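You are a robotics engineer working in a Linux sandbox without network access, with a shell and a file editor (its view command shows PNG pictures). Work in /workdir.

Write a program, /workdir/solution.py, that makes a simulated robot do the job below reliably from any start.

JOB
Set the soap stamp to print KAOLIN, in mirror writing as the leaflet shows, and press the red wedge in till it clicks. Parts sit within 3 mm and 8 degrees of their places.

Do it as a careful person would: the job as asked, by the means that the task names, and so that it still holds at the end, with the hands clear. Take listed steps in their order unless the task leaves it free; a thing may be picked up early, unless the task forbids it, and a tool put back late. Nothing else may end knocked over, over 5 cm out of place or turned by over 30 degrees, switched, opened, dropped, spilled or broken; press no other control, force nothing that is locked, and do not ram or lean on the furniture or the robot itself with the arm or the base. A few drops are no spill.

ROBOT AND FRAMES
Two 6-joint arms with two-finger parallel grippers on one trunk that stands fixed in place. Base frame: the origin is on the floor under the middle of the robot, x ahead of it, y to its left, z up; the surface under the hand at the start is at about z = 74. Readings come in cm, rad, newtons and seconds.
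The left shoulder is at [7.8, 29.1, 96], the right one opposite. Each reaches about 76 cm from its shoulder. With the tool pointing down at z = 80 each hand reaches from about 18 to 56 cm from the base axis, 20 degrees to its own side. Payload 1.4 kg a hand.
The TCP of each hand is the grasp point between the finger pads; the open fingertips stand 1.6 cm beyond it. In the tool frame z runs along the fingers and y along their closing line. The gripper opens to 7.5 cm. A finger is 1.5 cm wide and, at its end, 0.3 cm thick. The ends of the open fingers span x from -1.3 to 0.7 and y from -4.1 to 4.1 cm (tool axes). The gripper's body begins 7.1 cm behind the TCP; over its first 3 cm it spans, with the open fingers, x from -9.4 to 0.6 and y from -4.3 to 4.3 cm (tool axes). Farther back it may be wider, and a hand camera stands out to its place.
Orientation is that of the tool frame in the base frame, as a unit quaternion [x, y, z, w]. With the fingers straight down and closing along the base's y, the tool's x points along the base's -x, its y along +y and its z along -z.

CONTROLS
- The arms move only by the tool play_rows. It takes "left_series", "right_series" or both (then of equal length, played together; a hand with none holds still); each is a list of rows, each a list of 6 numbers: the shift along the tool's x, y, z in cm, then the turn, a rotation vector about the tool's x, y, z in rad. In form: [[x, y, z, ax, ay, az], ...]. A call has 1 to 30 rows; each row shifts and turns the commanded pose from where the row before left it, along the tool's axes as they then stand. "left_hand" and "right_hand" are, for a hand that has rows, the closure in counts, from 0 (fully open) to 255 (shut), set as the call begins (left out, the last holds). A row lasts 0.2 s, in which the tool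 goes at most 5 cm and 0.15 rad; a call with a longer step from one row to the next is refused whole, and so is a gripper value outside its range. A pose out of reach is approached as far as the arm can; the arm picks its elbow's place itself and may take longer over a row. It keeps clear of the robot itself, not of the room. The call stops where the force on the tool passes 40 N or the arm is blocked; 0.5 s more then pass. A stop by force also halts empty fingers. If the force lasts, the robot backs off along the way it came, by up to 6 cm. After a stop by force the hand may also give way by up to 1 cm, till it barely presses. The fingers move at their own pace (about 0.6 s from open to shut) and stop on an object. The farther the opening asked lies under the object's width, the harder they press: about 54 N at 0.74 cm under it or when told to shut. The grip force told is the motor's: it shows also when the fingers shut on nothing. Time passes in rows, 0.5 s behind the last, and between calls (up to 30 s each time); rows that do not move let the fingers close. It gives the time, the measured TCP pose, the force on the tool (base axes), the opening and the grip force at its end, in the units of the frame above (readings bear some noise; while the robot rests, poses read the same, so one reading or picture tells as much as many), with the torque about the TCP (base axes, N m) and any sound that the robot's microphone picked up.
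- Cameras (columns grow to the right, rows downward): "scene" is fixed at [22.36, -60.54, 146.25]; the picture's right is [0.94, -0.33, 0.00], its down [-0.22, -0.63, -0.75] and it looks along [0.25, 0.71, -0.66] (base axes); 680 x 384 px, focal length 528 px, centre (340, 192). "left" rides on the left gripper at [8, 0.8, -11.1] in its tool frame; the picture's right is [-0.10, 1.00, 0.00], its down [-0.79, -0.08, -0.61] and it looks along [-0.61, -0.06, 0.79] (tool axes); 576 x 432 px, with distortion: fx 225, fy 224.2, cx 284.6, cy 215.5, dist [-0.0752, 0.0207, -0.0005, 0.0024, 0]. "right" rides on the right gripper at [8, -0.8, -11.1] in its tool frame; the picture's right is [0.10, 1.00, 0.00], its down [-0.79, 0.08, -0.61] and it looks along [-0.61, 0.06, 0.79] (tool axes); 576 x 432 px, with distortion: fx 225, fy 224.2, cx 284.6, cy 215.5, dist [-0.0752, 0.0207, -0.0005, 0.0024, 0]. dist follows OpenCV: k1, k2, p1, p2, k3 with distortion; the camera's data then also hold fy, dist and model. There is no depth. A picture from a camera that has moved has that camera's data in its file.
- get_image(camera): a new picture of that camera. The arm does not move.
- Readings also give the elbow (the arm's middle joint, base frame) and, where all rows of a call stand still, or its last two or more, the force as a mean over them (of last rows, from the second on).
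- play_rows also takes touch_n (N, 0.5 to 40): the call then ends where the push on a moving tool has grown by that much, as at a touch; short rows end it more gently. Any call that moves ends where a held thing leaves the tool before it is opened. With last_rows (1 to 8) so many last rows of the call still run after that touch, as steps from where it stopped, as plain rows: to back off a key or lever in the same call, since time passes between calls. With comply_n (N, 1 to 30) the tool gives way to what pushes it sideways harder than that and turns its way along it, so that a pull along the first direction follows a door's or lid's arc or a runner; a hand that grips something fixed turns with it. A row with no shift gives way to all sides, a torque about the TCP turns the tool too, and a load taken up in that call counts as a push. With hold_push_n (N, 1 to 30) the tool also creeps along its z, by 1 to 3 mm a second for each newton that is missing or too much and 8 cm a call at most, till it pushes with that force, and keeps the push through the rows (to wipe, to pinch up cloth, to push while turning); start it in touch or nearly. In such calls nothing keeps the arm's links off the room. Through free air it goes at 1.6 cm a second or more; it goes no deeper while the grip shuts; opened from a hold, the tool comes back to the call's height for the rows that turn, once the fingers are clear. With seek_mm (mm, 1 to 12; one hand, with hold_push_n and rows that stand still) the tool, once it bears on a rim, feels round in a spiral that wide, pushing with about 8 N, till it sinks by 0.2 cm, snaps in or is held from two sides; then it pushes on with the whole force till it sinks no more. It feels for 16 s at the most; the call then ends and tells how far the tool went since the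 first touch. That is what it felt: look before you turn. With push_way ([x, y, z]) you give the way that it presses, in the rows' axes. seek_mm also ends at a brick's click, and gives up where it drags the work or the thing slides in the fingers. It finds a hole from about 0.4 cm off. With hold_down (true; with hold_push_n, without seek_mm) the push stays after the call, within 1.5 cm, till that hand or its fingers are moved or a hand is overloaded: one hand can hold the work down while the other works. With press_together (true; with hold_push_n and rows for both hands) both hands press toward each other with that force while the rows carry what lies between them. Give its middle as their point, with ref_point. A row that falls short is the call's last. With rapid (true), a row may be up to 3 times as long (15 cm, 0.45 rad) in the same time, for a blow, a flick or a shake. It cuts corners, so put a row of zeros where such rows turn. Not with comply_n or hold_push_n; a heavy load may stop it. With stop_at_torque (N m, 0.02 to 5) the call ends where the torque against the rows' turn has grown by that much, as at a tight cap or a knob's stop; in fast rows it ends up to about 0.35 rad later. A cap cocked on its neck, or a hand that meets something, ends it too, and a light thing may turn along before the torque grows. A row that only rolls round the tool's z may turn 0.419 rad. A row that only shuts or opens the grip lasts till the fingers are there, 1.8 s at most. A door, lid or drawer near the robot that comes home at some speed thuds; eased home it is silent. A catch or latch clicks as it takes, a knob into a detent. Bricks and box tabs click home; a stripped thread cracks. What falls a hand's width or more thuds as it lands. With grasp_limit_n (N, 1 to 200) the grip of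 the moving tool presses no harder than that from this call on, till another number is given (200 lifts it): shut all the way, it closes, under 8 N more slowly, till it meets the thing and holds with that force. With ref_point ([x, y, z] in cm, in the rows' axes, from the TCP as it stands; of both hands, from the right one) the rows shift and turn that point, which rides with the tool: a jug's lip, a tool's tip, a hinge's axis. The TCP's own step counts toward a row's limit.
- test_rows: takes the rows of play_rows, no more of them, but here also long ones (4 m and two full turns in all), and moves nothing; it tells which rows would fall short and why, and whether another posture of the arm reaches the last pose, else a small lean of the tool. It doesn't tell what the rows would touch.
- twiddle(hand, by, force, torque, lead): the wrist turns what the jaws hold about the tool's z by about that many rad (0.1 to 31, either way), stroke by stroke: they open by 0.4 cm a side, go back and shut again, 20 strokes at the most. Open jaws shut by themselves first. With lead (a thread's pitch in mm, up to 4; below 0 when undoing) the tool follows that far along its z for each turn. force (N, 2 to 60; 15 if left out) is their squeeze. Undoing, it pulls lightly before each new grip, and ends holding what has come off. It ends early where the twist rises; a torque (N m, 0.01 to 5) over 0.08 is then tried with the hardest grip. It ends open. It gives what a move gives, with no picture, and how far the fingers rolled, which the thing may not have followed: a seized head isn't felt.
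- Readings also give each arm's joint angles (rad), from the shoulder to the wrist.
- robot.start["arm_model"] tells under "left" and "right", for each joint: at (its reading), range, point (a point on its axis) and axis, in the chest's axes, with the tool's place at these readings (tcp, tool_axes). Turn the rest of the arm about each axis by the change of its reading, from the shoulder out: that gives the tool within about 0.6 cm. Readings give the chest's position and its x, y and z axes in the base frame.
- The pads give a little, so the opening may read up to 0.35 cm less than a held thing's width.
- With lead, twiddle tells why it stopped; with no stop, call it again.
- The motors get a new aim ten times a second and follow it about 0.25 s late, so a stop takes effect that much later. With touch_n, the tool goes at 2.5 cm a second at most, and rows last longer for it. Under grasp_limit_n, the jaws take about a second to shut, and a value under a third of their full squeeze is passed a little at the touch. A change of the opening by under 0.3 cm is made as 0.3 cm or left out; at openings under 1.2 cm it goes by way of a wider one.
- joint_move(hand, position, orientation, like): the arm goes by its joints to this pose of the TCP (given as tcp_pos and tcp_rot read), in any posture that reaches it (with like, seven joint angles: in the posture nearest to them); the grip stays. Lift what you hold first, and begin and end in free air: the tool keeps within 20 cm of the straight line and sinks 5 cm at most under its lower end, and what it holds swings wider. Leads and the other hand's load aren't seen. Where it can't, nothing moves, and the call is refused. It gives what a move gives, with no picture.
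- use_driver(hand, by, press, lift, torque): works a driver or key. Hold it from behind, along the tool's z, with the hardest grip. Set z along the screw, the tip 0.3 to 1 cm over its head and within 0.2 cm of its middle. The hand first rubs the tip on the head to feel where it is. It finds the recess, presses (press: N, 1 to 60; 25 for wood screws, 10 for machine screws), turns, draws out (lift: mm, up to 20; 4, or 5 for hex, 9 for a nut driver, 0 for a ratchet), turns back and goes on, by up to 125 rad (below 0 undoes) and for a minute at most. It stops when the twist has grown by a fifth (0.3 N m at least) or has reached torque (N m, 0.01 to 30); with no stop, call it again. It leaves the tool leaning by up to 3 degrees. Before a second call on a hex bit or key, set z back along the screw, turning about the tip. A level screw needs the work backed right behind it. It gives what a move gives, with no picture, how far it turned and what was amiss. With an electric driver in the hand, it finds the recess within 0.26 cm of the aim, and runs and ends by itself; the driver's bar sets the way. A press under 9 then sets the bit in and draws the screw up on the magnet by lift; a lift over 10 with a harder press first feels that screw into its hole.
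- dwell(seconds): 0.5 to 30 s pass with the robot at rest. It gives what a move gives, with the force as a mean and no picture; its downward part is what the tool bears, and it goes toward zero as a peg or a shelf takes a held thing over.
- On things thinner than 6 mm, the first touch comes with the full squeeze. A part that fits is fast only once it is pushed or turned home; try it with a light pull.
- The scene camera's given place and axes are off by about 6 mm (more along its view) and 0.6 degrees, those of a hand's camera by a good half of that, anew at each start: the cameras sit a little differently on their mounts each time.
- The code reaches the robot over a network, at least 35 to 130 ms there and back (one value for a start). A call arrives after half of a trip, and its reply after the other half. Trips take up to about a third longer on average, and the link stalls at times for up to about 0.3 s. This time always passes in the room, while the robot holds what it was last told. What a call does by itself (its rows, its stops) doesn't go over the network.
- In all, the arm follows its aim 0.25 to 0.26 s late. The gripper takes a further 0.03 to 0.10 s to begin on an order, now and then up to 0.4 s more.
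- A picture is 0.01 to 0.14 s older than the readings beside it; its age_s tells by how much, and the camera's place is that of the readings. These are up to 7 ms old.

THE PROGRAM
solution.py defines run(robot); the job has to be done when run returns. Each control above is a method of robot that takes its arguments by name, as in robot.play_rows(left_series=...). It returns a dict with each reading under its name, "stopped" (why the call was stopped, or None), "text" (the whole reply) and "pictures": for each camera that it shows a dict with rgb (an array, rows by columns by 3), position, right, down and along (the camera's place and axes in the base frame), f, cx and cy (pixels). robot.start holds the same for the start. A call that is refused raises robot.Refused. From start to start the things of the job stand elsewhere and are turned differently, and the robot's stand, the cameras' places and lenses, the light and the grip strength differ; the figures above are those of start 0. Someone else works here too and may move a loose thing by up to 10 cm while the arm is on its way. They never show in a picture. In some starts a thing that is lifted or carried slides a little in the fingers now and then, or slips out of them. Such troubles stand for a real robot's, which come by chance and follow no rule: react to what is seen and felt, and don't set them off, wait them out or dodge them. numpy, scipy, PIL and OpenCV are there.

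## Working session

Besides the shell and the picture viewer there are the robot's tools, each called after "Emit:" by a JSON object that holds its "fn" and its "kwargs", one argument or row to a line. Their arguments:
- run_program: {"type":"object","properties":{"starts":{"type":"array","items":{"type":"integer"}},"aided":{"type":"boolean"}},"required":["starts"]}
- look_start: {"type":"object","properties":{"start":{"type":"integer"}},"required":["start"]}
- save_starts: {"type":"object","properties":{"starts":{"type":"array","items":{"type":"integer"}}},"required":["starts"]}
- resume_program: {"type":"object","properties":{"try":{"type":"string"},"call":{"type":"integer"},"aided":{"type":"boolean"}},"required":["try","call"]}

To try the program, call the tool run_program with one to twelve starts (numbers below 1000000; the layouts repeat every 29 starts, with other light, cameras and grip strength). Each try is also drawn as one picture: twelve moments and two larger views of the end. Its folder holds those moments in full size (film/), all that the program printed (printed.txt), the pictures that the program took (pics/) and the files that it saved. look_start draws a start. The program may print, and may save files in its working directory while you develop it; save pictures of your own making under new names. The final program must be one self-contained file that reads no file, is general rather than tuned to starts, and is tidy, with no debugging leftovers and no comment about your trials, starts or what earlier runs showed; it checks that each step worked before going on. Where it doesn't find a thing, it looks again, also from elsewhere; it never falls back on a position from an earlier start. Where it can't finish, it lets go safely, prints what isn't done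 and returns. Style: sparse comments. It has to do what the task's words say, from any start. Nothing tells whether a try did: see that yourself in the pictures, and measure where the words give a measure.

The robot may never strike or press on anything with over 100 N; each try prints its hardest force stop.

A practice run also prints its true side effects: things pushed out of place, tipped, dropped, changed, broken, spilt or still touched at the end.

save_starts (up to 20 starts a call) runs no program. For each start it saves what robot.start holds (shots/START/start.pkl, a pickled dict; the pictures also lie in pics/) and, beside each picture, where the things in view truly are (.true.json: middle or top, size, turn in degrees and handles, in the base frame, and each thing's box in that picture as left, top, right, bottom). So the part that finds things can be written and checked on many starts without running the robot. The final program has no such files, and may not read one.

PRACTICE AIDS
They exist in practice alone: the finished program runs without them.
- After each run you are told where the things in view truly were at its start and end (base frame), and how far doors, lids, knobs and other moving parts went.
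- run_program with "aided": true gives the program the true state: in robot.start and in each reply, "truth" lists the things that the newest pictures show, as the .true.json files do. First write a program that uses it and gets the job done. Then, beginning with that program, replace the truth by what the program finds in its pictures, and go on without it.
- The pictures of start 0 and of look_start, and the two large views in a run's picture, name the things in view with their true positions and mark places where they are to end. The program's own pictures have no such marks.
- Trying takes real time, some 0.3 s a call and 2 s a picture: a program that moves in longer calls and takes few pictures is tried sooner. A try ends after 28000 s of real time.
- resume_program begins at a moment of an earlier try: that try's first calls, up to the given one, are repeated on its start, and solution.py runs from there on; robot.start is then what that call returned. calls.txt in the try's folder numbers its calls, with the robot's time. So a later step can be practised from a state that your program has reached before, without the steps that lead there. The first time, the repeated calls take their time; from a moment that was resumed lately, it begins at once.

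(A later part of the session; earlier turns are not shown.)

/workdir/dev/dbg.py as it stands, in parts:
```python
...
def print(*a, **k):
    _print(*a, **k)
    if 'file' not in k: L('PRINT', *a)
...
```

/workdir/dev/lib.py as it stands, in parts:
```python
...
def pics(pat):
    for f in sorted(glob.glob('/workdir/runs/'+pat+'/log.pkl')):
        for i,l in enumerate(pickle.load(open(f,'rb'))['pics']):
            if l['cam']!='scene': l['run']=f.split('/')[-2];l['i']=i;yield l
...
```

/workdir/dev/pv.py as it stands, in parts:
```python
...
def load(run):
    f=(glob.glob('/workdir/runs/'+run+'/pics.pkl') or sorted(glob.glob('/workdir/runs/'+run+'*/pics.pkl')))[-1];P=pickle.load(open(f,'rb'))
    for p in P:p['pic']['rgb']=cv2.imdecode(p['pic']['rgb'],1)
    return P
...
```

```bash
cd /workdir; cat src/p2_vision.py
```

```text
# ---------------------------------------------------------------- pictures

class View:
    """A hand camera's picture, its colours divided by the table's."""

    def __init__(self, picture):
        self.focal = np.array([picture["f"], picture.get("fy", picture["f"])])
        self.centre = np.array([picture["cx"], picture["cy"]])
        self.dist = np.array(picture.get("dist", np.zeros(5)), float)
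        self.read_pose = pose(picture["position"],
                              np.array([picture["right"], picture["down"], picture["along"]]).T)
        rgb = picture["rgb"].astype(np.float32) + 2
        self.shape = rgb.shape[:2]
        r, g, b = rgb[:self.shape[0] // 2:3, ::3].reshape(-1, 3).T
        woody = (r > g) & (r < 1.4 * g) & (b < 0.92 * g) & (b > 0.55 * g) & (g > 45)
        if woody.sum() < 50:
            woody[:] = True
        tint = np.array([np.median((r / g)[woody]), 1, np.median((b / g)[woody])])
        self.image = rgb / (tint * np.median(g[woody])).astype(np.float32)
        r, g, b = self.image.transpose(2, 0, 1)
        self.yellow = g - b
        self.brassy = (g - b) / (g + 0.05)
        self.ruddy = (r - g) / (r + 0.05)
        self.hidden = np.zeros(self.shape, np.uint8)

    def project(self, points):
        depth = np.maximum(points[..., 2], 0.05)
        x, y = np.clip(points[..., 0] / depth, -3, 3), np.clip(points[..., 1] / depth, -3, 3)
        k1, k2, p1, p2, k3 = self.dist
        r = x * x + y * y
        s = 1 + r * (k1 + r * (k2 + r * k3))
        return np.stack([x * s + 2 * p1 * x * y + p2 * (r + 2 * x * x),
                         y * s + p1 * (r + 2 * y * y) + 2 * p2 * x * y], -1) * self.focal + self.centre

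    def ray(self, pixel):
        K = np.array([[self.focal[0], 0, self.centre[0]], [0, self.focal[1], self.centre[1]], [0, 0, 1]])
        return np.r_[cv2.undistortPoints(np.array([[pixel]], float), K, self.dist).ravel(), 1]

    def sample(self, pixels, image=None, outside=0.0):
        pixels = pixels.astype(np.float32)
        return cv2.remap(self.image if image is None else image, pixels[..., 0], pixels[..., 1],
                         cv2.INTER_LINEAR, borderValue=(outside,) * 4)

    def plane(self, M, xs, ys):
        """The pixels of a grid in the xy plane of M."""
        x, y = np.meshgrid(xs, ys)
        return self.project(apply(M, np.stack([x, y, 0 * x], -1)))

    def steep(self, M, xs, ys, least):
        """Which points of that grid the camera looks down on by more than this angle."""
        x, y = np.meshgrid(xs, ys)
        camera = inv(M)[:3, 3]
        return np.arctan2(camera[2], np.hypot(x - camera[0], y - camera[1])) > least

    def cover(self, mask, points, grow=0):
        hull = cv2.convexHull(np.round(np.clip(self.project(points), -2000, 2000)).astype(np.int32))
        cv2.fillConvexPoly(mask, hull, 1)
        if grow:
            cv2.polylines(mask, [hull], True, 1, 2 * grow)
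        return mask

    def free(self, pixels, mask=None):
        u, v = np.round(pixels[..., 0]).astype(int), np.round(pixels[..., 1]).astype(int)
        inside = (u > 2) & (v > 2) & (u < self.shape[1] - 3) & (v < self.shape[0] - 3)
        mask = self.hidden if mask is None else mask
        return inside & (mask[v * inside, u * inside] == 0)


@dataclass
class Fit:
    pose: np.ndarray
    cost: float
    information: np.ndarray = None
    offset: np.ndarray = None
    total: float = 0.0


def solve_step(J, r, prior, moved):
    information, gradient = J.T @ J, J.T @ r
    return np.linalg.solve(information + prior, gradient - prior @ moved), information, gradient


def settle_fit(M, cost, information, gradient, total=0.0):
    information = information + 1e-2 * np.eye(6)
    return Fit(M, cost, information, np.linalg.solve(information, gradient), total)


# ---------------------------------------------------------------- edges in a picture

def line_marks(a, b, inward, spacing):
    """Rows of (point, direction, inward) along a straight edge."""
    a, b = np.array(a, float), np.array(b, float)
    count = max(1, round(norm(b - a) / spacing))
    return [(a + (b - a) * (k + 0.5) / count, (b - a) / norm(b - a), inward) for k in range(count)]


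def edge_offsets(view, coarse, fine, pixels, normals, reach):
    """Where along each normal the picture rises, and by how much."""
    def profiles(image, s):
        grid, along = pixels[:, None] + s[..., None] * normals[:, None], (normals[:, ::-1] * (1, -1))[:, None]
        return sum(view.sample(grid + k * along, image) for k in (-1, 0, 1)) / 3

    s = np.arange(-reach, reach + 0.1, 0.5)[None]
    rise = profiles(coarse, s + 1) - profiles(coarse, s - 1)
    k = (rise * np.exp(-0.5 * (s / reach) ** 2)).argmax(1)
    offsets = s[0, k]
    for _ in range(3):
        window = profiles(fine, offsets[:, None] + np.arange(-2, 2.1, 0.5))
        share = np.clip((window - window[:, :1]) / np.maximum(window[:, -1:] - window[:, :1], 1e-3), 0, 1)
        offsets = offsets + 2.25 - 0.5 * share.sum(1)
    return offsets, rise[np.arange(len(k)), k]


def fit_edges(view, M, marks_for, coarse, fine, prior, reaches, mask):
    """Fits edges that rise inward; the cost is the share of the visible ones that are missing."""
    start = M
    for reach in reaches:
        points, directions, inward = marks_for(inv(M)[:3, 3]).transpose(1, 0, 2)
        pixels = view.project(apply(M, points))
        normals = (view.project(apply(M, points + 0.01 * directions)) - pixels)[:, ::-1] * (1, -1)
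        normals *= np.sign(((view.project(apply(M, points + 0.01 * inward)) - pixels) * normals).sum(1))[:, None]
        normals /= norm(normals, axis=1, keepdims=True) + 1e-9
        shown = np.all([view.free(pixels + k * normals, mask) for k in (-2, 0, 2)], 0)
        if shown.sum() < 12:
            return Fit(M, 1.0, total=shown.sum())
        points, pixels, normals = points[shown], pixels[shown], normals[shown]
        offsets, rise = edge_offsets(view, coarse, fine, pixels, normals, reach)
        J = jacobian(lambda x: (view.project(apply(M @ step(x), points)) * normals).sum(1), np.zeros(6))
        x = np.zeros(6)
        for spread in (reach, reach / 2, reach / 4):
            weight = (rise > 0.12) / (1 + ((offsets - J @ x) / spread) ** 2) / (0.3 * reach)
            x, information, gradient = solve_step(J * weight[:, None], offsets * weight, prior,
                                                  step_between(start, M))
        cost = 1 - np.mean((rise > 0.12) & (abs(offsets - J @ x) < 0.8))
        M, gradient = M @ step(x), gradient - information @ x
    return settle_fit(M, cost, information, gradient, shown.sum())


def holder_marks(camera):
    marks = []
    for axis, sign in product((0, 1), (-1, 1)):
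        out, across = np.eye(3)[axis] * sign, np.eye(3)[1 - axis] * (FRAME_HALF[1 - axis] - 0.15)
        wall_shown = camera @ out > FRAME_HALF[axis]
        if axis == 1 or sign < 0 or camera @ out > FRAME_HALF[axis] + 3:
            middle = out * FRAME_HALF[axis] + UP * (FRAME_FOOT if wall_shown else RIM)
            marks += line_marks(middle - across, middle + across, UP if wall_shown else -out, 0.25)
    marks += line_marks((STRIPE[0], -1.4, RIM), (STRIPE[0], 1.4, RIM), (-1, 0, 0), 0.35)
    return np.array(marks)


def fit_holder(view, M, prior, mask, reaches=(8, 4, 2, 2)):
    return fit_edges(view, M, holder_marks, np.minimum(view.brassy, 0.45), view.yellow, prior, reaches, mask)


def finger_marks(opening):
    marks = []
    for side in (-1, 1):
        tip, middle = finger_pieces(opening, side)[:2]
        marks += line_marks(tip[0], tip[2], (0, 0, -1), 0.3) * 3
        marks += line_marks(tip[1], tip[5], (1, 0, 0), 0.25)
        for piece in (tip, middle):
            marks += line_marks(piece[2], piece[6], (0, -side, 0), 0.25)
    return np.array(marks)


def fit_fingers(view, M, opening):
    """The tool's pose in the camera, from the outline of the open fingers."""
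    dark = -cv2.cvtColor(view.image, cv2.COLOR_RGB2GRAY)
    marks = finger_marks(opening)
    prior = np.diag(np.repeat([0.5, 0.003], 3) ** -2.0)
    return fit_edges(view, M, lambda camera: marks, -np.sqrt(-dark), dark, prior, (10, 6, 3, 2, 2),
                     np.zeros_like(view.hidden))


def stripe_shown(view, M):
    pixels = view.plane(M @ pose((0, 0, RIM)), [np.mean(STRIPE[:2])], np.linspace(-1.2, 1.2, 7))
    red = (view.sample(pixels, view.ruddy) > 0.33) & (view.sample(pixels, view.brassy) < 0.25)
    return np.mean(red & view.free(pixels)) > 0.5


HOLDER_GRID = 0.4


@lru_cache(None)
def holder_templates():
    axis = np.arange(-18, 19) * HOLDER_GRID
    gx, gy = np.meshgrid(axis, axis)
    templates = []
    for angle in deg(np.arange(0, 360, 6)):
        x, y = gx * np.cos(angle) + gy * np.sin(angle), gy * np.cos(angle) - gx * np.sin(angle)
        beyond = np.maximum(abs(x) - FRAME_HALF[0], abs(y) - FRAME_HALF[1])
        brass = np.clip(-beyond / HOLDER_GRID + 0.5, 0, 1) - ((beyond > 0.4) & (beyond < 1.4))
        red = (x > PATCH[0]) & (beyond < 0)
        templates.append((angle, (brass * (1 - red)).astype(np.float32), red.astype(np.float32)))
    return templates


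def holder_guess(view, M, half):
    """The likeliest pose of the holder on the table within half of M, and how well it matches."""
    xs, ys = (np.arange(-h - 7.2, h + 7.3, HOLDER_GRID) for h in half)
    pixels = view.plane(M @ pose((0, 0, RIM - 0.3)), xs, ys)
    shown = view.free(pixels) & view.steep(M, xs, ys, deg(30))
    red = (np.clip(view.sample(pixels, view.ruddy) / 0.2 - 1.5, 0, 1) * shown
           * (view.sample(pixels, view.brassy) < 0.2)).astype(np.float32)
    brass = (np.clip(view.sample(pixels, view.brassy) / 0.15 - 1.2, 0, 1) * shown).astype(np.float32)
    best = (-1, M)
    for angle, brass_shape, red_shape in holder_templates():
        score = (cv2.matchTemplate(brass, brass_shape, cv2.TM_CCORR)
                 + 2 * np.minimum(cv2.matchTemplate(red, red_shape, cv2.TM_CCORR), 20)) / 240
        _, top, _, (column, row) = cv2.minMaxLoc(score)
        if top > best[0]:
            best = (top, M @ pose((xs[column + 18], ys[row + 18], 0)) @ spin(angle))
    return best[1], best[0]


# ---------------------------------------------------------------- blocks in a picture

TEXEL, BLUR = 0.03, 0.57
TINTS = {"face": (0.23, 0.24, 0.27), "letter": (1.18, 1.28, 1.37), "flank": (0.56, 0.59, 0.58),
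         "ochre": (0.7, 0.56, 0.26), "red": (0.69, 0.255, 0.28)}
COLOUR_AXES = np.array([[0.35, 0.35, 0.35], [0.9, -0.9, 0], [0.35, 0.35, -0.7]], np.float32).T


@lru_cache(None)
def glyph_texture(name):
    x, y = np.meshgrid(np.arange(-25, 26) * TEXEL, np.arange(-35, 36) * TEXEL)
    return np.clip(0.5 - glyph_distance(name, x, y) / (1.5 * TEXEL), 0, 1).astype(np.float32)


class Patch:
    """Compares the picture round one block with a drawing of that block."""

    def __init__(self, view, name, M, margin, mask, setting=TABLE):
        self.view, self.setting = view, setting
        pixels = view.project(apply(M, outline(name)))
        self.low = np.maximum(np.floor(pixels.min(0)).astype(int) - margin, 0)
        high = np.minimum(np.ceil(pixels.max(0)).astype(int) + margin + 1, view.shape[::-1])
        self.window = np.s_[self.low[1]:high[1], self.low[0]:high[0]]
        self.image = view.image[self.window]
        self.open = (mask[self.window] == 0).astype(np.float32)
        self.size = self.image.shape[1::-1]
        self.u, self.v = (np.arange(n, dtype=np.float32) for n in self.size)

    def polygon(self, corners):
        edge = np.roll(corners, -1, 0) - corners
        edge /= norm(edge, axis=1, keepdims=True) + 1e-6
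        e, c = edge[:, :, None, None], corners[:, :, None, None]
        depth = (self.u - c[:, 0]) * e[:, 1] - (self.v[:, None] - c[:, 1]) * e[:, 0]
        inside = np.clip(depth + 0.5, 0, 1)
        return np.maximum(inside[0] + inside[2] - 1, 0) * np.maximum(inside[1] + inside[3] - 1, 0)

    def glyph(self, name, M, z):
        corners = box_corners((25 * TEXEL, 35 * TEXEL), z, z)[:4]
        pixels = (self.view.project(apply(M, corners)) - self.low) * 3 + 1
        H = cv2.getPerspectiveTransform(np.float32([(0, 0), (50, 0), (50, 70), (0, 70)]), np.float32(pixels))
        return cv2.warpPerspective(glyph_texture(name), H, (3 * self.size[0], 3 * self.size[1]))

    def layers(self, name, M):
        """How much of each pixel every face covers, then the letter's top and its flanks."""
        corners, faces = solid(name)
        points = apply(M, corners)
        pixels = (self.view.project(points) - self.low).astype(np.float32)
        a, b, c = (points[faces[:, i]] for i in range(3))
        shown = (np.cross(b - a, c - b) * a).sum(1) < 0
        out = np.zeros((*self.size[::-1], len(faces) + 2), np.float32)
        for k in np.flatnonzero(shown):
            out[..., k] = self.polygon(pixels[faces[k]])
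        if name != WEDGE and shown[0]:
            top, middle, foot = (self.glyph(name, M, SIZE[name][2] / 2 - RELIEF * k) for k in (0, 0.5, 1))
            whole = cv2.resize(np.maximum(np.maximum(top, middle), foot), self.size, interpolation=cv2.INTER_AREA)
            out *= (1 - whole)[..., None]
            out[..., -2] = cv2.resize(top, self.size, interpolation=cv2.INTER_AREA)
            out[..., -1] = whole - out[..., -2]
        return cv2.GaussianBlur(out, (5, 5), BLUR)

    def explain(self, name, layers, weight):
        """The backdrop and the colours that fit these layers best."""
        body = layers.sum(2)
        around = (body < 0.02).astype(np.float32) + 1e-6
        near, far = (cv2.GaussianBlur(np.dstack([self.image * around[..., None], around]), (0, 0), s)
                     for s in (1.5, 5))
        mix = near + 0.02 * far
        backdrop = mix[..., :3] / mix[..., 3:]
        n = layers.shape[2]
        tints = ["red"] * n if name == WEDGE else ["face"] + ["ochre"] * (n - 3) + ["letter", "flank"]
        usual = np.array([TINTS[t] for t in tints], np.float32)
        A = layers.reshape(-1, n) * weight.reshape(-1, 1)
        b = (self.image - backdrop * (1 - body)[..., None]).reshape(-1, 3) * weight.reshape(-1, 1)
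        guess = A @ usual
        usual = usual * np.clip((guess * b).sum() / ((guess * guess).sum() + 1e-6), 0.2, 2)
        hold = 1.0 + 0.004 * body.sum()
        colours = np.linalg.solve(A.T @ A + hold * np.eye(n), A.T @ b + hold * usual).astype(np.float32)
        return backdrop, colours, usual

    @staticmethod
    def paint(layers, backdrop, colours):
        return layers @ colours + backdrop * (1 - layers.sum(2, keepdims=True))

    def fit(self, name, M, prior, rounds=7):
        start, weight = M, self.open
        pixel = norm(M[:3, 3]) / self.view.focal[0]
        nudges = np.array([0.2, 0.2, 0.2, 0.15, 0.15, 0.15]) * pixel
        for k in range(rounds):
            layers = self.layers(name, M)
            backdrop, colours, usual = self.explain(name, layers, weight)
            drawn = self.paint(layers, backdrop, colours)
            level = float(usual[0, 0] / TINTS["red" if name == WEDGE else "face"][0])
            error = (self.image - drawn) @ COLOUR_AXES / level
            square = (error ** 2).sum(2)
            weight = self.open / np.sqrt(1 + square / (0.3 if k < 2 else 0.12) ** 2)
            J = np.stack([(self.paint(self.layers(name, M @ step(h * e)), backdrop, colours) - drawn)
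                          @ COLOUR_AXES / (h * level) for h, e in zip(nudges, np.eye(6))], -1)
            scale = weight[..., None] / 0.15
            x, information, gradient = solve_step((J * scale[..., None]).reshape(-1, 6).astype(float),
                                                  (error * scale).ravel(), prior, step_between(start, M))
            size = max(norm(x[:3]), norm(x[3:])) / pixel
            if k == rounds - 1 or (size < 0.1 and k > 1):
                break
            M = M @ step(x * min(1, 3 / size))
        total = (self.open * np.log1p(square / 0.1 ** 2)).sum()
        cost = self.misfit(name, M, layers, self.paint(layers, backdrop, usual), square) if level > 0.25 else 1.0
        return settle_fit(M, cost, information, gradient, total)

    def misfit(self, name, M, layers, expected, square):
        """Under 0.15 where the drawing is right, over 0.2 where it is wrong or mostly hidden."""
        body = layers.sum(2)
        corners = self.view.project(apply(M, outline(name))).astype(np.float32)
        if (body * self.open).sum() < 0.5 * cv2.contourArea(cv2.convexHull(corners)) + 10:
            return 1.0
        seen = cv2.dilate(body, np.ones((3, 3))) * self.open
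        error = np.sqrt(np.average(np.minimum(square, 0.3), weights=seen))
        brassy = self.view.brassy[self.window]
        if name == WEDGE:
            red = (self.view.ruddy[self.window] > 0.35) & (brassy < 0.25)
            sheen = (brassy < -0.1) & (self.image[..., 1] < 0.6) & (self.setting == HAND)
            ring = cv2.dilate(body, np.ones((9, 9))) * (1 - cv2.dilate(body, np.ones((3, 3)))) * self.open
            unlike = 1 - np.average(red | sheen, weights=seen * body ** 4)
            unlike += (self.setting == TABLE) * (red * ring).sum() / (ring.sum() + 1)
        else:
            face = layers[..., [0, -2, -1]].sum(2)
            side, top = (body - face) ** 8 * self.open, face ** 4 * self.open
            unlike = (side * (brassy < 0.2)).sum() / (side.sum() + 5)
            if self.setting != HAND and (face * self.open).sum() > 0.1 * body.sum():
                (a, b), (_, c) = np.cov(self.image[..., 2].ravel(), expected[..., 2].ravel(), aweights=top.ravel()) + 1e-6
                unlike += 1 - b / np.sqrt(a * c) * min(1, abs(b) / c / 0.6)
                unlike += 1.5 * max(np.average(brassy > 0.25, weights=top) - 0.3, 0)
        return float(np.hypot(error * (0.7 if self.setting == HAND else 1), 0.6 * unlike))


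LETTER_GRID, LETTER_TURNS = 0.1, deg(np.arange(0, 360, 6))


@lru_cache(None)
def letter_templates():
    axis = np.arange(-11, 12) * LETTER_GRID
    gx, gy = np.meshgrid(axis, axis)
    keys, shapes, masks = [], [], []
    for name, angle in product(STROKES, LETTER_TURNS):
        if name in SYMMETRIC and angle >= np.pi:
            continue
        x, y = gx * np.cos(angle) + gy * np.sin(angle), gy * np.cos(angle) - gx * np.sin(angle)
        mask = ((abs(x) < SIZE[name][0] / 2 - 0.05) & (abs(y) < 0.93)).ravel().astype(float)
        shape = np.clip(0.5 - glyph_distance(name, x, y) / 0.24, 0, 1).ravel()
        shape = (shape - shape @ mask / mask.sum()) * mask
        keys.append((name, angle))
        shapes.append(shape / norm(shape))
        masks.append(mask)
    return keys, np.array(shapes, np.float32), np.array(masks, np.float32)


def letter_guesses(view, M, reach=9, most=6, names=STROKES):
    """Likely (name, pose) of a letter block standing near M, a level frame at a block's middle."""
    keys, shapes, masks = letter_templates()
    axis = np.arange(-11 - reach, 12 + reach) * LETTER_GRID
    top = view.sample(view.plane(M @ pose((0, 0, 1.17)), axis, axis), outside=1.0)[..., 2]
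    windows = np.lib.stride_tricks.sliding_window_view(np.ascontiguousarray(top), (23, 23)).reshape(-1, 529)
    count = masks.sum(1)
    spread = np.maximum(windows ** 2 @ masks.T - (windows @ masks.T) ** 2 / count, 0)
    score = windows @ shapes.T / np.sqrt(spread + 0.01 * count)
    best, guesses = score.max(0), []
    for k in np.argsort(-best) if best.max() > 0.55 else []:
        name, angle = keys[k]
        if best[k] < best.max() - 0.3 or len(guesses) == most:
            break
        period = np.pi if name in SYMMETRIC else 2 * np.pi
        if name in names and all(name != n or abs(wrap(angle - a, period)) > 0.8 for n, a, _ in guesses):
            row, column = divmod(score[:, k].argmax(), 2 * reach + 1)
            shift = ((column - reach) * LETTER_GRID, (row - reach) * LETTER_GRID, 0)
            guesses.append((name, angle, M @ pose(shift) @ spin(angle)))
    return [(name, guess) for name, _, guess in guesses]


def letter_in_row(view, name, M):
    """Where the letter's top shows best in the channel near M, and how well from 0 to 1."""
    grid, half = 0.05, round(SIZE[name][0] * 10) - 1
    xs, ys = np.arange(-half - 9, half + 25) * grid, np.arange(-24, 25) * grid
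    top = M @ pose((0, 0, SIZE[name][2] / 2 - 0.05))
    image = view.sample(view.plane(top, xs, ys))[..., 2]
    x, y = np.meshgrid(np.arange(-half, half + 1) * grid, np.arange(-18, 19) * grid)
    shape = np.clip(0.5 - glyph_distance(name, x, y) / 0.24, 0, 1).astype(np.float32)
    _, score, _, (column, row) = cv2.minMaxLoc(cv2.matchTemplate(image, shape, cv2.TM_CCOEFF_NORMED))
    return M @ pose((xs[column + half], ys[row + 18], 0)), score


def block_spots(view, M, half, mask):
    """Level frames, at the height of M, on the small things that stand out from the table."""
    grid = 0.25
    xs, ys = (np.arange(-h - 3, h + 3.1, grid) for h in half)
    pixels = view.plane(M, xs, ys)
    blue = np.ascontiguousarray(view.image[..., 2])
    table = cv2.morphologyEx(cv2.blur(blue, (7, 7)), cv2.MORPH_CLOSE, np.ones((61, 61)))
    dark = np.clip((0.72 - blue / np.minimum(table, 1.1)) / 0.2, 0, 1)
    shown = (view.free(pixels, mask) & view.steep(M, xs, ys, deg(32))).astype(np.float32)
    dark = view.sample(pixels, dark) * shown
    radius = np.hypot(*np.mgrid[-13:14, -13:14]) * grid
    kernels = [k.astype(np.float32) / k.sum() for k in (radius < 1.1, (radius > 2.3) & (radius < 3.2))]
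    middle, ring = (cv2.filter2D(dark, -1, k) / (cv2.filter2D(shown, -1, k) + 0.02) for k in kernels)
    score = cv2.GaussianBlur(middle - ring, (0, 0), 1.5) * (cv2.filter2D(shown, -1, kernels[0]) > 0.9)
    rows, columns = np.nonzero((score > 0.3) & (score == cv2.dilate(score, np.ones((11, 11)))))
    return [M @ pose((xs[c], ys[r], 0)) for r, c in zip(rows, columns)]


def coloured(view, M):
    """Whether there is more than a shadow at M."""
    axis = np.linspace(-1, 1, 11)
    pixels = view.plane(M, axis, axis)
    return np.mean((abs(view.sample(pixels, view.brassy) - 0.06) > 0.18) | (view.sample(pixels, view.ruddy) > 0.3)) > 0.3


def wedge_guesses(view, M, reach=1.6):
    axis = np.arange(-reach, reach, 0.1)
    pixels = view.plane(M, axis, axis)
    rows, columns = np.nonzero((view.sample(pixels, view.ruddy) > 0.4) & (view.sample(pixels, view.brassy) < 0.25))
    if len(rows) < 120:
        return []
    middle = M @ pose((axis[columns].mean(), axis[rows].mean(), 0))
    return [(WEDGE, middle @ spin(angle)) for angle in deg(np.arange(0, 180, 30))]


class Silhouette:
    """The pixels round M that have the colour of the part's plain faces."""

    def __init__(self, view, name, M, mask):
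        self.view, self.name = view, name
        radius = int(3.2 * view.focal[0] / M[2, 3])
        self.low = np.round(view.project(M[:3, 3])).astype(int) - radius
        grid = np.stack(np.meshgrid(*(low + np.arange(2 * radius + 1) for low in self.low)), -1)
        brassy, ruddy = view.sample(grid, view.brassy), view.sample(grid, view.ruddy)
        coloured = (ruddy > 0.3) & (brassy < 0.25) if name == WEDGE else (brassy > 0.24) & (ruddy < 0.4)
        self.open = view.free(grid, mask).astype(np.float32)
        self.shape = coloured * self.open

    def match(self, M):
        """M moved across the view to where it fits best, and the overlap there from 0 to 1."""
        corners, faces = solid(self.name)
        points = apply(M, corners)
        pixels = self.view.project(points)
        low = np.floor(pixels.min(0))
        drawn = np.zeros((np.ceil(pixels.max(0)) - low + 1).astype(int)[::-1] * 2, np.uint8)
        for a, b, c, d in faces[int(self.name != WEDGE):]:
            if np.cross(points[b] - points[a], points[c] - points[b]) @ points[a] < 0:
                cv2.fillConvexPoly(drawn, np.round((pixels[[a, b, c, d]] - low + 0.25) * 32).astype(np.int32), 1, shift=4)
        drawn = cv2.resize(drawn.astype(np.float32), None, fx=0.5, fy=0.5, interpolation=cv2.INTER_AREA)
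        if np.any(np.greater(drawn.shape, self.shape.shape)):
            return M, 0.0
        both, shown = (cv2.matchTemplate(image, drawn, cv2.TM_CCORR) for image in (self.shape, self.open))
        _, overlap, _, place = cv2.minMaxLoc(both / (shown + self.shape.sum() - both + 1))
        ray = self.view.ray(self.view.project(M[:3, 3]) + self.low + place - low)
        return pose(ray * M[2, 3], M[:3, :3]), overlap


def identify(view, M, prior, mask, hints=()):
    """The part that stands at M as (name, fit), or None where that isn't clear."""
    guesses = wedge_guesses(view, M @ pose((0, 0, -0.15))) or letter_guesses(view, M)
    if not guesses or view.free(view.project(apply(guesses[0][1], outline(WEDGE))), mask).sum() < 7:
        return None
    patch = Patch(view, *guesses[0], 7, mask)
    tried = []
    for name, guess in [*hints, *guesses]:
        tried.append((name, patch.fit(name, guess, prior, 5)))
        if len(tried) == 2 + len(hints) and name != WEDGE and min(fit.cost for _, fit in tried) > 0.4:
            return None
    tried.sort(key=lambda t: t[1].total)
    name, fit = tried[0]
    period = np.pi if name in SYMMETRIC else 2 * np.pi
    rivals = [f.total for n, f in tried if n != name or abs(wrap(heading(inv(fit.pose) @ f.pose), period)) > 0.4]
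    if fit.cost > 0.2 or min(rivals, default=np.inf) < 1.06 * fit.total:
        return None
    return name, patch.fit(name, fit.pose, prior)
```

```bash
cd /workdir; cat dev/pv.py; cat > tmp/h.py <<'E'
import pickle,sys
P=pickle.load(open('/workdir/runs/%s/pics.pkl'%sys.argv[1],'rb'))
last={}
for k,p in enumerate(P):
    for n,t in p['truth'].items():
        if len(sys.argv)>2 and n not in sys.argv[2:]: continue
        v=(t['centre'],t['yaw'],t['tilt'])
        if last.get(n)!=v: print(k,p['call'],n,v); last[n]=v
E
cp tmp/h.py dev/hist.py; python3 dev/hist.py 033_start19 wedge holder | head -30; sed -n 1,60p runs/033_start19/log.txt | cut -c1-180
```

```text
from lib import *
def load(run):
    f=(glob.glob('/workdir/runs/'+run+'/pics.pkl') or sorted(glob.glob('/workdir/runs/'+run+'*/pics.pkl')))[-1];P=pickle.load(open(f,'rb'))
    for p in P:p['pic']['rgb']=cv2.imdecode(p['pic']['rgb'],1)
    return P
def draw(p,k,crop=None,z=1):
    v=View(p['pic']);im=cv2.resize(p['pic']['rgb'][...,::-1],None,fx=z,fy=z,interpolation=cv2.INTER_CUBIC)
    for n,M in p['exp'].items():
        c=apply(M,outline(n))
        if c[:,2].min()<2:continue
        for u in (v.project(c)+.5)*z-.5:cv2.circle(im,tuple(np.round(np.clip(u,-9999,9999)).astype(int)),1,(0,255,0),-1)
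    if crop:im=im[crop[1]*z:crop[3]*z,crop[0]*z:crop[2]*z].copy()
    cv2.putText(im,str(k),(3,20),0,.7,(255,255,0),2);return im
_ST=pickle.load(open('/workdir/shots/0/start.pkl','rb'))
def world_at(p):
    w=World(_ST);s=p['snap'];b=w.belief;b.mean,b.covariance,b.index=s['mean'].copy(),s['cov'].copy(),dict(s['index'])
    w.parts={n:Part(**d) for n,d in s['parts'].items()}
    for h,d in s['limbs'].items():vars(w.limbs[h]).update(d)
    w.spots,w.last_place=list(s['spots']),dict(s['last']);return w
def loud(least=0):
    up=Belief.update
    def upd(s,keys,residual,noise,*a,**k):
        i=np.concatenate([s.index[key] for key in keys]);mean=s.mean[i]
        def at(x):s.mean[i]=x;return residual()
        H,r=jacobian(at,mean),at(mean);S=H@s.covariance[np.ix_(i,i)]@H.T+noise;c=r@np.linalg.solve(S,r)
        if c>least:print('   ',[k for k in keys if isinstance(k,str)],'chi %.0f'%c,r,'sd',np.sqrt(np.diag(S)))
        return up(s,keys,residual,noise,*a,**k)
    Belief.update=upd
def redo(p):
    w=world_at(p);return w,w.observe(p['hand'],p['pic'],p['area'],p['wanted'])
if __name__=='__main__':
    P=load(sys.argv[1]);ks=eval(sys.argv[2]);full=len(sys.argv)>3
    mont([draw(P[k],k) if full else draw(P[k],k,(185,90,385,270),2) for k in ks],min(len(ks),3 if full else 4),'tmp/a.png',.8)
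def replay(P,upto):
    "world after picture upto, with the clutter map"
    clutter=Clutter()
    for p in P[:upto+1]:
        if p['area'] is None and p is not P[upto]:continue
        w=world_at(p);w.clutter=clutter;w.observe(p['hand'],p['pic'],p['area'],p['wanted'])
    return w
def cmap(w,z=4):
    c=w.clutter;c.distance(np.zeros((1,3)));h=(c.distances==0).sum(-1)
    im=cv2.applyColorMap(np.clip(h*12,0,255).astype(np.uint8),cv2.COLORMAP_JET)[::-1,::-1];im=cv2.resize(im,None,fx=z,fy=z,interpolation=0)
    px=lambda xy:(int((c.SHAPE[1]-1-(xy[1]-c.ORIGIN[1])+.5)*z),int((c.SHAPE[0]-1-(xy[0]-c.ORIGIN[0])+.5)*z))
    for n in w.on(TABLE):cv2.putText(im,n[0],(px(w.place(n)[:2,3])[0]-4,px(w.place(n)[:2,3])[1]+4),0,.4,(255,255,255),1)
    if HOLDER in w.parts:cv2.polylines(im,[np.array([px(p) for p in apply(w.place(HOLDER),outline(HOLDER)[:4])])],True,(255,255,255))
    for s in w.strays():cv2.circle(im,px(s),4,(255,0,255),1)
    return im[:,60:-40]
0 0 holder ([58.6, 1.6, 75.8], 121.0, 0)
0 0 wedge ([51.9, -9.9, 75.0], -144.0, 0)
10 26 holder ([56.4, -5.6, 75.8], 118.0, 0)
21 66 holder ([38.1, 1.0, 75.8], 118.0, 0)
21 66 wedge ([50.2, -11.2, 74.7], -144.0, 90)
39 129 holder ([38.1, 0.9, 75.8], 118.0, 0)
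62 209 holder ([38.2, 1.0, 75.8], 118.0, 0)
92 315 wedge ([35.8, -17.4, 79.5], -127.0, 89)
93 318 wedge ([49.5, -1.8, 79.5], 156.0, 89)
94 327 wedge ([49.4, -2.0, 74.7], 156.0, 90)
101 353 wedge ([34.1, -5.7, 79.4], -106.0, 90)
102 361 wedge ([34.1, -5.8, 74.7], -144.0, 90)
107 376 wedge ([30.7, 0.6, 80.5], -54.0, 17)
108 385 wedge ([30.8, 0.6, 75.0], -53.0, 0)
110 393 wedge ([35.9, 4.8, 81.6], -62.0, 0)
111 395 wedge ([36.0, 5.1, 78.9], -62.0, 1)
112 398 holder ([38.2, 0.9, 75.8], 118.0, 0)
112 398 wedge ([35.9, 5.2, 78.9], -62.0, 1)
113 401 wedge ([35.8, 5.1, 78.9], -62.0, 0)
114 404 wedge ([36.2, 5.2, 79.0], -62.0, 0)
115 407 wedge ([36.0, 5.1, 79.0], -62.0, 0)
116 410 wedge ([35.9, 5.3, 79.1], -62.0, 0)
117 412 wedge ([36.0, 5.3, 79.0], -62.0, 1)
118 414 wedge ([36.1, 5.3, 79.1], -62.0, 0)
119 416 wedge ([35.9, 5.2, 79.0], -62.0, 1)
120 419 wedge ([35.9, 5.4, 79.0], -62.0, 1)
121 421 wedge ([35.9, 5.4, 79.2], -62.0, 1)
122 423 wedge ([35.9, 5.5, 79.0], -62.0, 1)
123 427 wedge ([43.1, 7.1, 80.3], -61.0, 1)
    0   pic 0 l ALNOT  
    5   pic 1 r   
   14   pic 2 l ANOT w:0.13! 
   19   pic 3 l AKLNOTw  
   24   pic 4 l EIKLhw h:0.07 K:0.16 
   29   pic 5 l AIKLNh h:0.11 E:0.08! 
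   37   pic 6 r   
   40   pic 7 r IOh h:0.10 
   44   pic 8 r AEIKNOTh h:0.04 w:0.06! I:0.16 
   49   pic 9 r Ehw h:0.00 
   63   approach [ 0.04  0.17 -0.03] bias [-3 -1  1 -2 -4 -2]
   63   pic 10 l   
   63  inspect [57.77  1.47] (28,)
   70   approach [-0.08 -0.02 -0.23] bias [-2 -2 -5  2 -4 -1]
   70   pic 11 l Ew  
   70 PRINT Setback: the holder isn't where it was
   70  inspect [57.91  1.42] (30,)
   76   approach [ 0.01 -0.04  0.06] bias [-2 -2 -3  1 -4 -3]
   76   pic 12 l Ew  
   76  inspect [60.  0.] (30,)
   83   approach [-0.08 -0.01 -0.05] bias [-2  0 -7  3 -5 -1]
   83   pic 13 l Ew  
   83  inspect [47.  0.] (30,)
   91   approach [ 0.08  0.07 -0.21] bias [-4 -7 -3  1 -6 -1]
   91   pic 14 l EIKw  
   91  inspect [60. 16.] (30,)
   99   approach [ 0.07 -0.07  0.15] bias [ -4  -8   5  -5 -10  -5]
   99   pic 15 l EIKL  
   99  inspect [ 60. -16.] (30,)
  107   approach [-0.08 -0.07 -0.33] bias [ -2 -13   4  -3  -8   0]
  107   pic 16 l hw h:0.05 
  115   approach [ 0.13 -0.07  0.59] bias [ -1   2 -11   8  -2  -1]
  115   pic 17 l h h:0.13 
  119   approach [0.06 0.05 0.16] bias [-2  3 -9  6 -3 -2]
  119   pic 18 l   
  123   approach [0.08 0.02 0.07] bias [-2  1 -5  3 -4 -2]
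  123   pic 19 l   
  127   approach [-0.03  0.01 -0.05] bias [-3  0 -4  2 -5 -1]
  127   pic 20 l   
  129   line [ 0.   0.  -1.6] err [ 0.02 -0.04  0.02] F [0.8, 0.0, 1.5]
  130   squeeze 5.17 54.8
  134   line [0.  0.  6.5] err [-1.64  1.19 -3.68] F [-0.7, 0.1, -6.3]
  149   line [-17.    5.7   0. ] err [-1.6   1.24 -2.15] F [2.8, -0.9, -5.3]
  154   line [ 0.   0.  -6.5] err [-1.27  0.87  0.18] F [-2.8, 4.7, 11.4]
  159   line [0. 0. 5.] err [ 0.01 -0.22  0.12] F [0.2, 0.9, -0.1]
  159  inspect [37.66  0.96] (28,)
  168   approach [-0.04 -0.11 -0.05] bias [-1  0 -4  4 -6 -3]
  168   pic 21 l h h:0.00 
  168 PLAN N call 66 straight left tilt 10 merit 7.6 at [47.63 17.97] q [-0.29  0.85  1.48  0.66  0.02  0.28]
  178   approach [-0.    0.12 -0.07] bias [-4 -2 -4  3 -7 -1]
  178   pic 22 l ANh h:0.08 
  182   approach [-0.09  0.    0.04] bias [-3 -1 -5  2 -7 -2]
  182   pic 23 l h h:0.06 
  182   track N True 
  185   line [ 0.  0. -2.] err [-0.02 -0.09  0.14] F [0.6, -0.7, 2.1]
  186   squeeze 1.93 20.0
  189   line [0. 0. 5.] err [-0.13  0.05 -0.03] F [-0.9, -0.4, -2.8]
  195   approach [-0.33 -0.35 -0.15] bias [ 5 -2 -7  6 -8 -3]
  195   pic 24 l Nh N:0.08 h:0.01  grip [-0.01 -0.   -0.39] rel [0.62 0.35 3.44] [ 0.  0. -1.] TRUE [0.48 0.4  3.2 ] yaw -1 tilt 1
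  199   approach [-0.24 -0.06 -0.  ] bias [  7   1 -13   8  -8  -3]
```

```bash
cd /workdir; awk '/PLAN K/{f=1} f' runs/033_start12/log.txt | cut -c1-200 | grep -v approach | head -75
```

```text
  374 PLAN K call 165 straight left tilt 20 merit 7.4 at [46.17 25.91] q [-0.12  0.67  1.83  0.41 -0.22 -0.68]
  384   pic 47 l K  
  388   pic 48 l   
  388   track K True 
  391   line [ 0.  0. -2.] err [ 0.    0.03 -0.02] F [0.5, -0.3, 1.4]
  392   squeeze 1.93 21.6
  395   line [0. 0. 5.] err [0.07 0.05 0.22] F [0.1, 0.2, -1.5]
  404   pic 49 l Kh K:0.08 h:0.01  grip [-0.11 -0.04 -0.7 ] rel [0.67 0.08 3.75] [ 0. -0.  0.] TRUE [0.62 0.05 3.6 ] yaw 0 tilt 2
  404   seated A True [0.05 0.  ] TRUE [-0.08 -0.04  0.  ] yaw -1 tilt 0
  408   pic 50 l Kh K:0.12 h:0.00  grip [-0.14 -0.03 -1.23] rel [0.77 0.19 1.18] [-0. -0. -0.] TRUE [0.71 0.16 1.  ] yaw 0 tilt 2
  408   seated A False [0.05 0.  ] TRUE [-0.08 -0.04  0.  ] yaw -1 tilt 0
  412   pic 51 l Kh K:0.12 h:0.00  grip [-0.14 -0.02 -1.38] rel [0.77 0.13 1.21] [-0. -0. -0.] TRUE [0.62 0.05 1.1 ] yaw 0 tilt 2
  412   seated A False [0.05 0.  ] TRUE [-0.08 -0.04  0.  ] yaw -1 tilt 0
  416   pic 52 l Kh K:0.12 h:0.00  grip [-0.16 -0.   -1.68] rel [0.82 0.18 1.21] [-0. -0. -0.] TRUE [0.71 0.16 1.1 ] yaw 0 tilt 2
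  416   seated A False [0.05 0.  ] TRUE [-0.08 -0.04  0.  ] yaw -1 tilt 0
  420   pic 53 l Kh K:0.12 h:0.00  grip [-0.17  0.01 -1.82] rel [0.75 0.13 1.12] [-0. -0. -0.] TRUE [0.61 0.15 1.  ] yaw 0 tilt 3
  420   seated A False [0.05 0.  ] TRUE [-0.08 -0.04  0.  ] yaw -1 tilt 0
  424   pic 54 l Kh K:0.12 h:0.00  grip [-0.19  0.03 -1.9 ] rel [0.7  0.15 1.06] [-0. -0. -0.] TRUE [0.51 0.13 1.  ] yaw 0 tilt 3
  424   seated A False [0.05 0.  ] TRUE [-0.08 -0.04  0.  ] yaw -1 tilt 0
  428   pic 55 l Kh K:0.11 h:0.00  grip [-0.2   0.05 -2.  ] rel [0.76 0.13 1.25] [ 0. -0. -0.] TRUE [0.61 0.15 1.1 ] yaw 0 tilt 3
  428   seated A False [0.05 0.  ] TRUE [-0.08 -0.04  0.  ] yaw -1 tilt 0
  432   pic 56 l Kh K:0.11 h:0.00  grip [-0.21  0.07 -2.06] rel [0.76 0.19 1.23] [ 0. -0. -0.] TRUE [0.61 0.15 1.1 ] yaw 0 tilt 3
  432   seated A False [0.05 0.  ] TRUE [-0.08 -0.04  0.  ] yaw -1 tilt 0
  436   pic 57 l Kh K:0.11 h:0.00  grip [-0.23  0.09 -2.13] rel [0.74 0.17 1.22] [-0. -0. -0.] TRUE [0.51 0.13 1.1 ] yaw 0 tilt 3
  436   seated A False [0.05 0.  ] TRUE [-0.08 -0.04  0.  ] yaw -1 tilt 0
  440   pic 58 l Kh K:0.11 h:0.00  grip [-0.23  0.11 -2.17] rel [0.77 0.2  1.19] [0. 0. 0.] TRUE [0.5  0.23 1.1 ] yaw 1 tilt 4
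  440   seated A False [0.05 0.  ] TRUE [-0.08 -0.04  0.  ] yaw -1 tilt 0
  443   pic 59 l Kh K:0.11 h:0.00  grip [-0.24  0.12 -2.15] rel [0.75 0.17 1.21] [-0. -0.  0.] TRUE [0.51 0.13 1.2 ] yaw 1 tilt 3
  443   seated A False [0.05 0.  ] TRUE [-0.08 -0.04  0.  ] yaw -1 tilt 0
  447   pic 60 l Kh K:0.11 h:0.00  grip [-0.25  0.13 -2.15] rel [0.72 0.11 1.2 ] [-0.  0. -0.] TRUE [0.41 0.12 1.2 ] yaw 0 tilt 4
  447   seated A False [0.05 0.  ] TRUE [-0.08 -0.04  0.  ] yaw -1 tilt 0
  451   pic 61 l Kh K:0.11 h:0.00  grip [-0.26  0.15 -2.17] rel [0.71 0.13 1.22] [-0. -0.  0.] TRUE [0.41 0.12 1.2 ] yaw 1 tilt 4
  451   seated A False [0.05 0.  ] TRUE [-0.08 -0.04  0.  ] yaw -1 tilt 0
  451 PRINT Setback: the K doesn't go into the channel
  454   line [0. 0. 3.] err [ 0.07  0.06 -0.  ] F [-0.8, 0.3, -1.4]
  460   pic 62 l Kh K:0.05 h:0.02  grip [-0.24  0.18 -1.53] rel [ 7.72 -3.21  2.27] [-0.  1. 30.] TRUE [ 7.36 -3.35  2.2 ] yaw 30 tilt 4
  465   line [ 0.   0.  -1.7] err [-0.13  0.12  0.26] F [0.5, 0.0, 3.7]
  469   line [0. 0. 5.] err [ 0.16 -0.07  0.22] F [-1.0, 0.7, -2.3]
  469 PLAN K call 209 straight left tilt 20 merit 7.4 at [36.77 -8.66] q [-0.87  0.93  1.33  0.57  0.12  0.33]
  475   pic 63 l Kh h:0.00 
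  479   pic 64 l h h:0.00 
  479   track K True 
  483   pic 65 l h h:0.00 
  483   track K True 
  487   pic 66 l h h:0.00 
  487   track K True 
  490   line [ 0.  0. -2.] err [0.   0.1  0.03] F [-0.6, -0.1, 1.2]
  491   squeeze 1.93 21.8
  494   line [0. 0. 5.] err [-0.02  0.26 -0.2 ] F [0.8, 0.2, -2.0]
  500   pic 67 l Kh K:0.07 h:0.00  grip [ 0.04  0.   -0.56] rel [ 0.47 -0.03  3.33] [-1. -0.  0.] TRUE [ 0.14 -0.12  3.3 ] yaw 0 tilt 1
  500   seated A True [0.07 0.01] TRUE [-0.08 -0.04  0.  ] yaw -1 tilt 0
  503   pic 68 l Kh K:0.10 h:0.04  grip [ 0.03 -0.04 -1.51] rel [0.67 0.23 1.23] [-0. -1. -0.] TRUE [0.61 0.15 1.3 ] yaw 0 tilt 1
  503   seated A False [0.04 0.01] TRUE [-0.08 -0.04  0.  ] yaw -1 tilt 0
  507   pic 69 l Kh K:0.10 h:0.04  grip [ 0.03 -0.06 -2.25] rel [0.73 0.23 1.26] [-0. -1. -0.] TRUE [0.6  0.25 1.3 ] yaw 0 tilt 2
  507   seated A False [0.04 0.01] TRUE [-0.08 -0.04  0.  ] yaw -1 tilt 0
  511   pic 70 l Kh K:0.10 h:0.04  grip [ 0.03 -0.07 -2.64] rel [0.81 0.16 1.25] [-0. -1. -0.] TRUE [0.71 0.16 1.3 ] yaw 0 tilt 2
  511   seated A False [0.04 0.01] TRUE [-0.08 -0.04  0.  ] yaw -1 tilt 0
  514   pic 71 l Kh K:0.10 h:0.02  grip [ 0.03 -0.08 -2.88] rel [0.71 0.15 1.21] [-0. -0. -0.] TRUE [0.61 0.15 1.2 ] yaw 0 tilt 3
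  514   seated A False [0.04 0.01] TRUE [-0.08 -0.04  0.  ] yaw -1 tilt 0
  518   pic 72 l Kh K:0.10 h:0.05  grip [ 0.03 -0.08 -3.11] rel [0.81 0.16 1.2 ] [-0. -0. -0.] TRUE [0.71 0.16 1.2 ] yaw 0 tilt 3
  518   seated A False [0.04 0.01] TRUE [-0.08 -0.04  0.  ] yaw -1 tilt 0
  522   pic 73 l Kh K:0.10 h:0.06  grip [ 0.03 -0.06 -2.97] rel [0.77 0.18 1.14] [-0.  0. -0.] TRUE [0.71 0.16 1.2 ] yaw 1 tilt 4
  522   seated A False [0.04 0.01] TRUE [-0.08 -0.04  0.  ] yaw -1 tilt 0
  526   pic 74 l Kh K:0.09 h:0.06  grip [ 0.02 -0.05 -3.  ] rel [0.78 0.21 1.33] [ 0. -0. -0.] TRUE [0.61 0.15 1.3 ] yaw 1 tilt 4
  526   seated A False [0.04 0.01] TRUE [-0.08 -0.04  0.  ] yaw -1 tilt 0
  530   pic 75 l Kh K:0.10 h:0.02  grip [ 0.01 -0.04 -3.12] rel [0.78 0.15 1.19] [-0. -0. -0.] TRUE [0.71 0.16 1.2 ] yaw 1 tilt 4
  530   seated A False [0.03 0.01] TRUE [-0.08 -0.04  0.  ] yaw -1 tilt 0
  534   pic 76 l Kh K:0.10 h:0.06  grip [ 0.   -0.03 -3.  ] rel [0.78 0.19 1.19] [ 0. -0. -0.] TRUE [0.71 0.16 1.2 ] yaw 1 tilt 4
  534   seated A False [0.03 0.01] TRUE [-0.08 -0.04  0.  ] yaw -1 tilt 0
  538   pic 77 l Kh K:0.10 h:0.01  grip [-0.   -0.01 -2.94] rel [0.71 0.19 1.19] [0. 0. 0.] TRUE [0.61 0.15 1.2 ] yaw 1 tilt 4
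  538   seated A False [0.03 0.01] TRUE [-0.08 -0.04  0.  ] yaw -1 tilt 0
  542   pic 78 l Kh K:0.10 h:0.08  grip [-0.01 -0.   -2.92] rel [0.77 0.19 1.18] [-0. -0. -0.] TRUE [0.61 0.15 1.2 ] yaw 1 tilt 4
  542   seated A False [0.03 0.01] TRUE [-0.08 -0.04  0.  ] yaw -1 tilt 0
  546   pic 79 l Kh K:0.10 h:0.07  grip [-0.02  0.01 -2.92] rel [0.82 0.17 1.18] [-0.  0. -0.] TRUE [0.61 0.15 1.2 ] yaw 1 tilt 4
  546   seated A False [0.03 0.01] TRUE [-0.08 -0.04  0.  ] yaw -1 tilt 0
```

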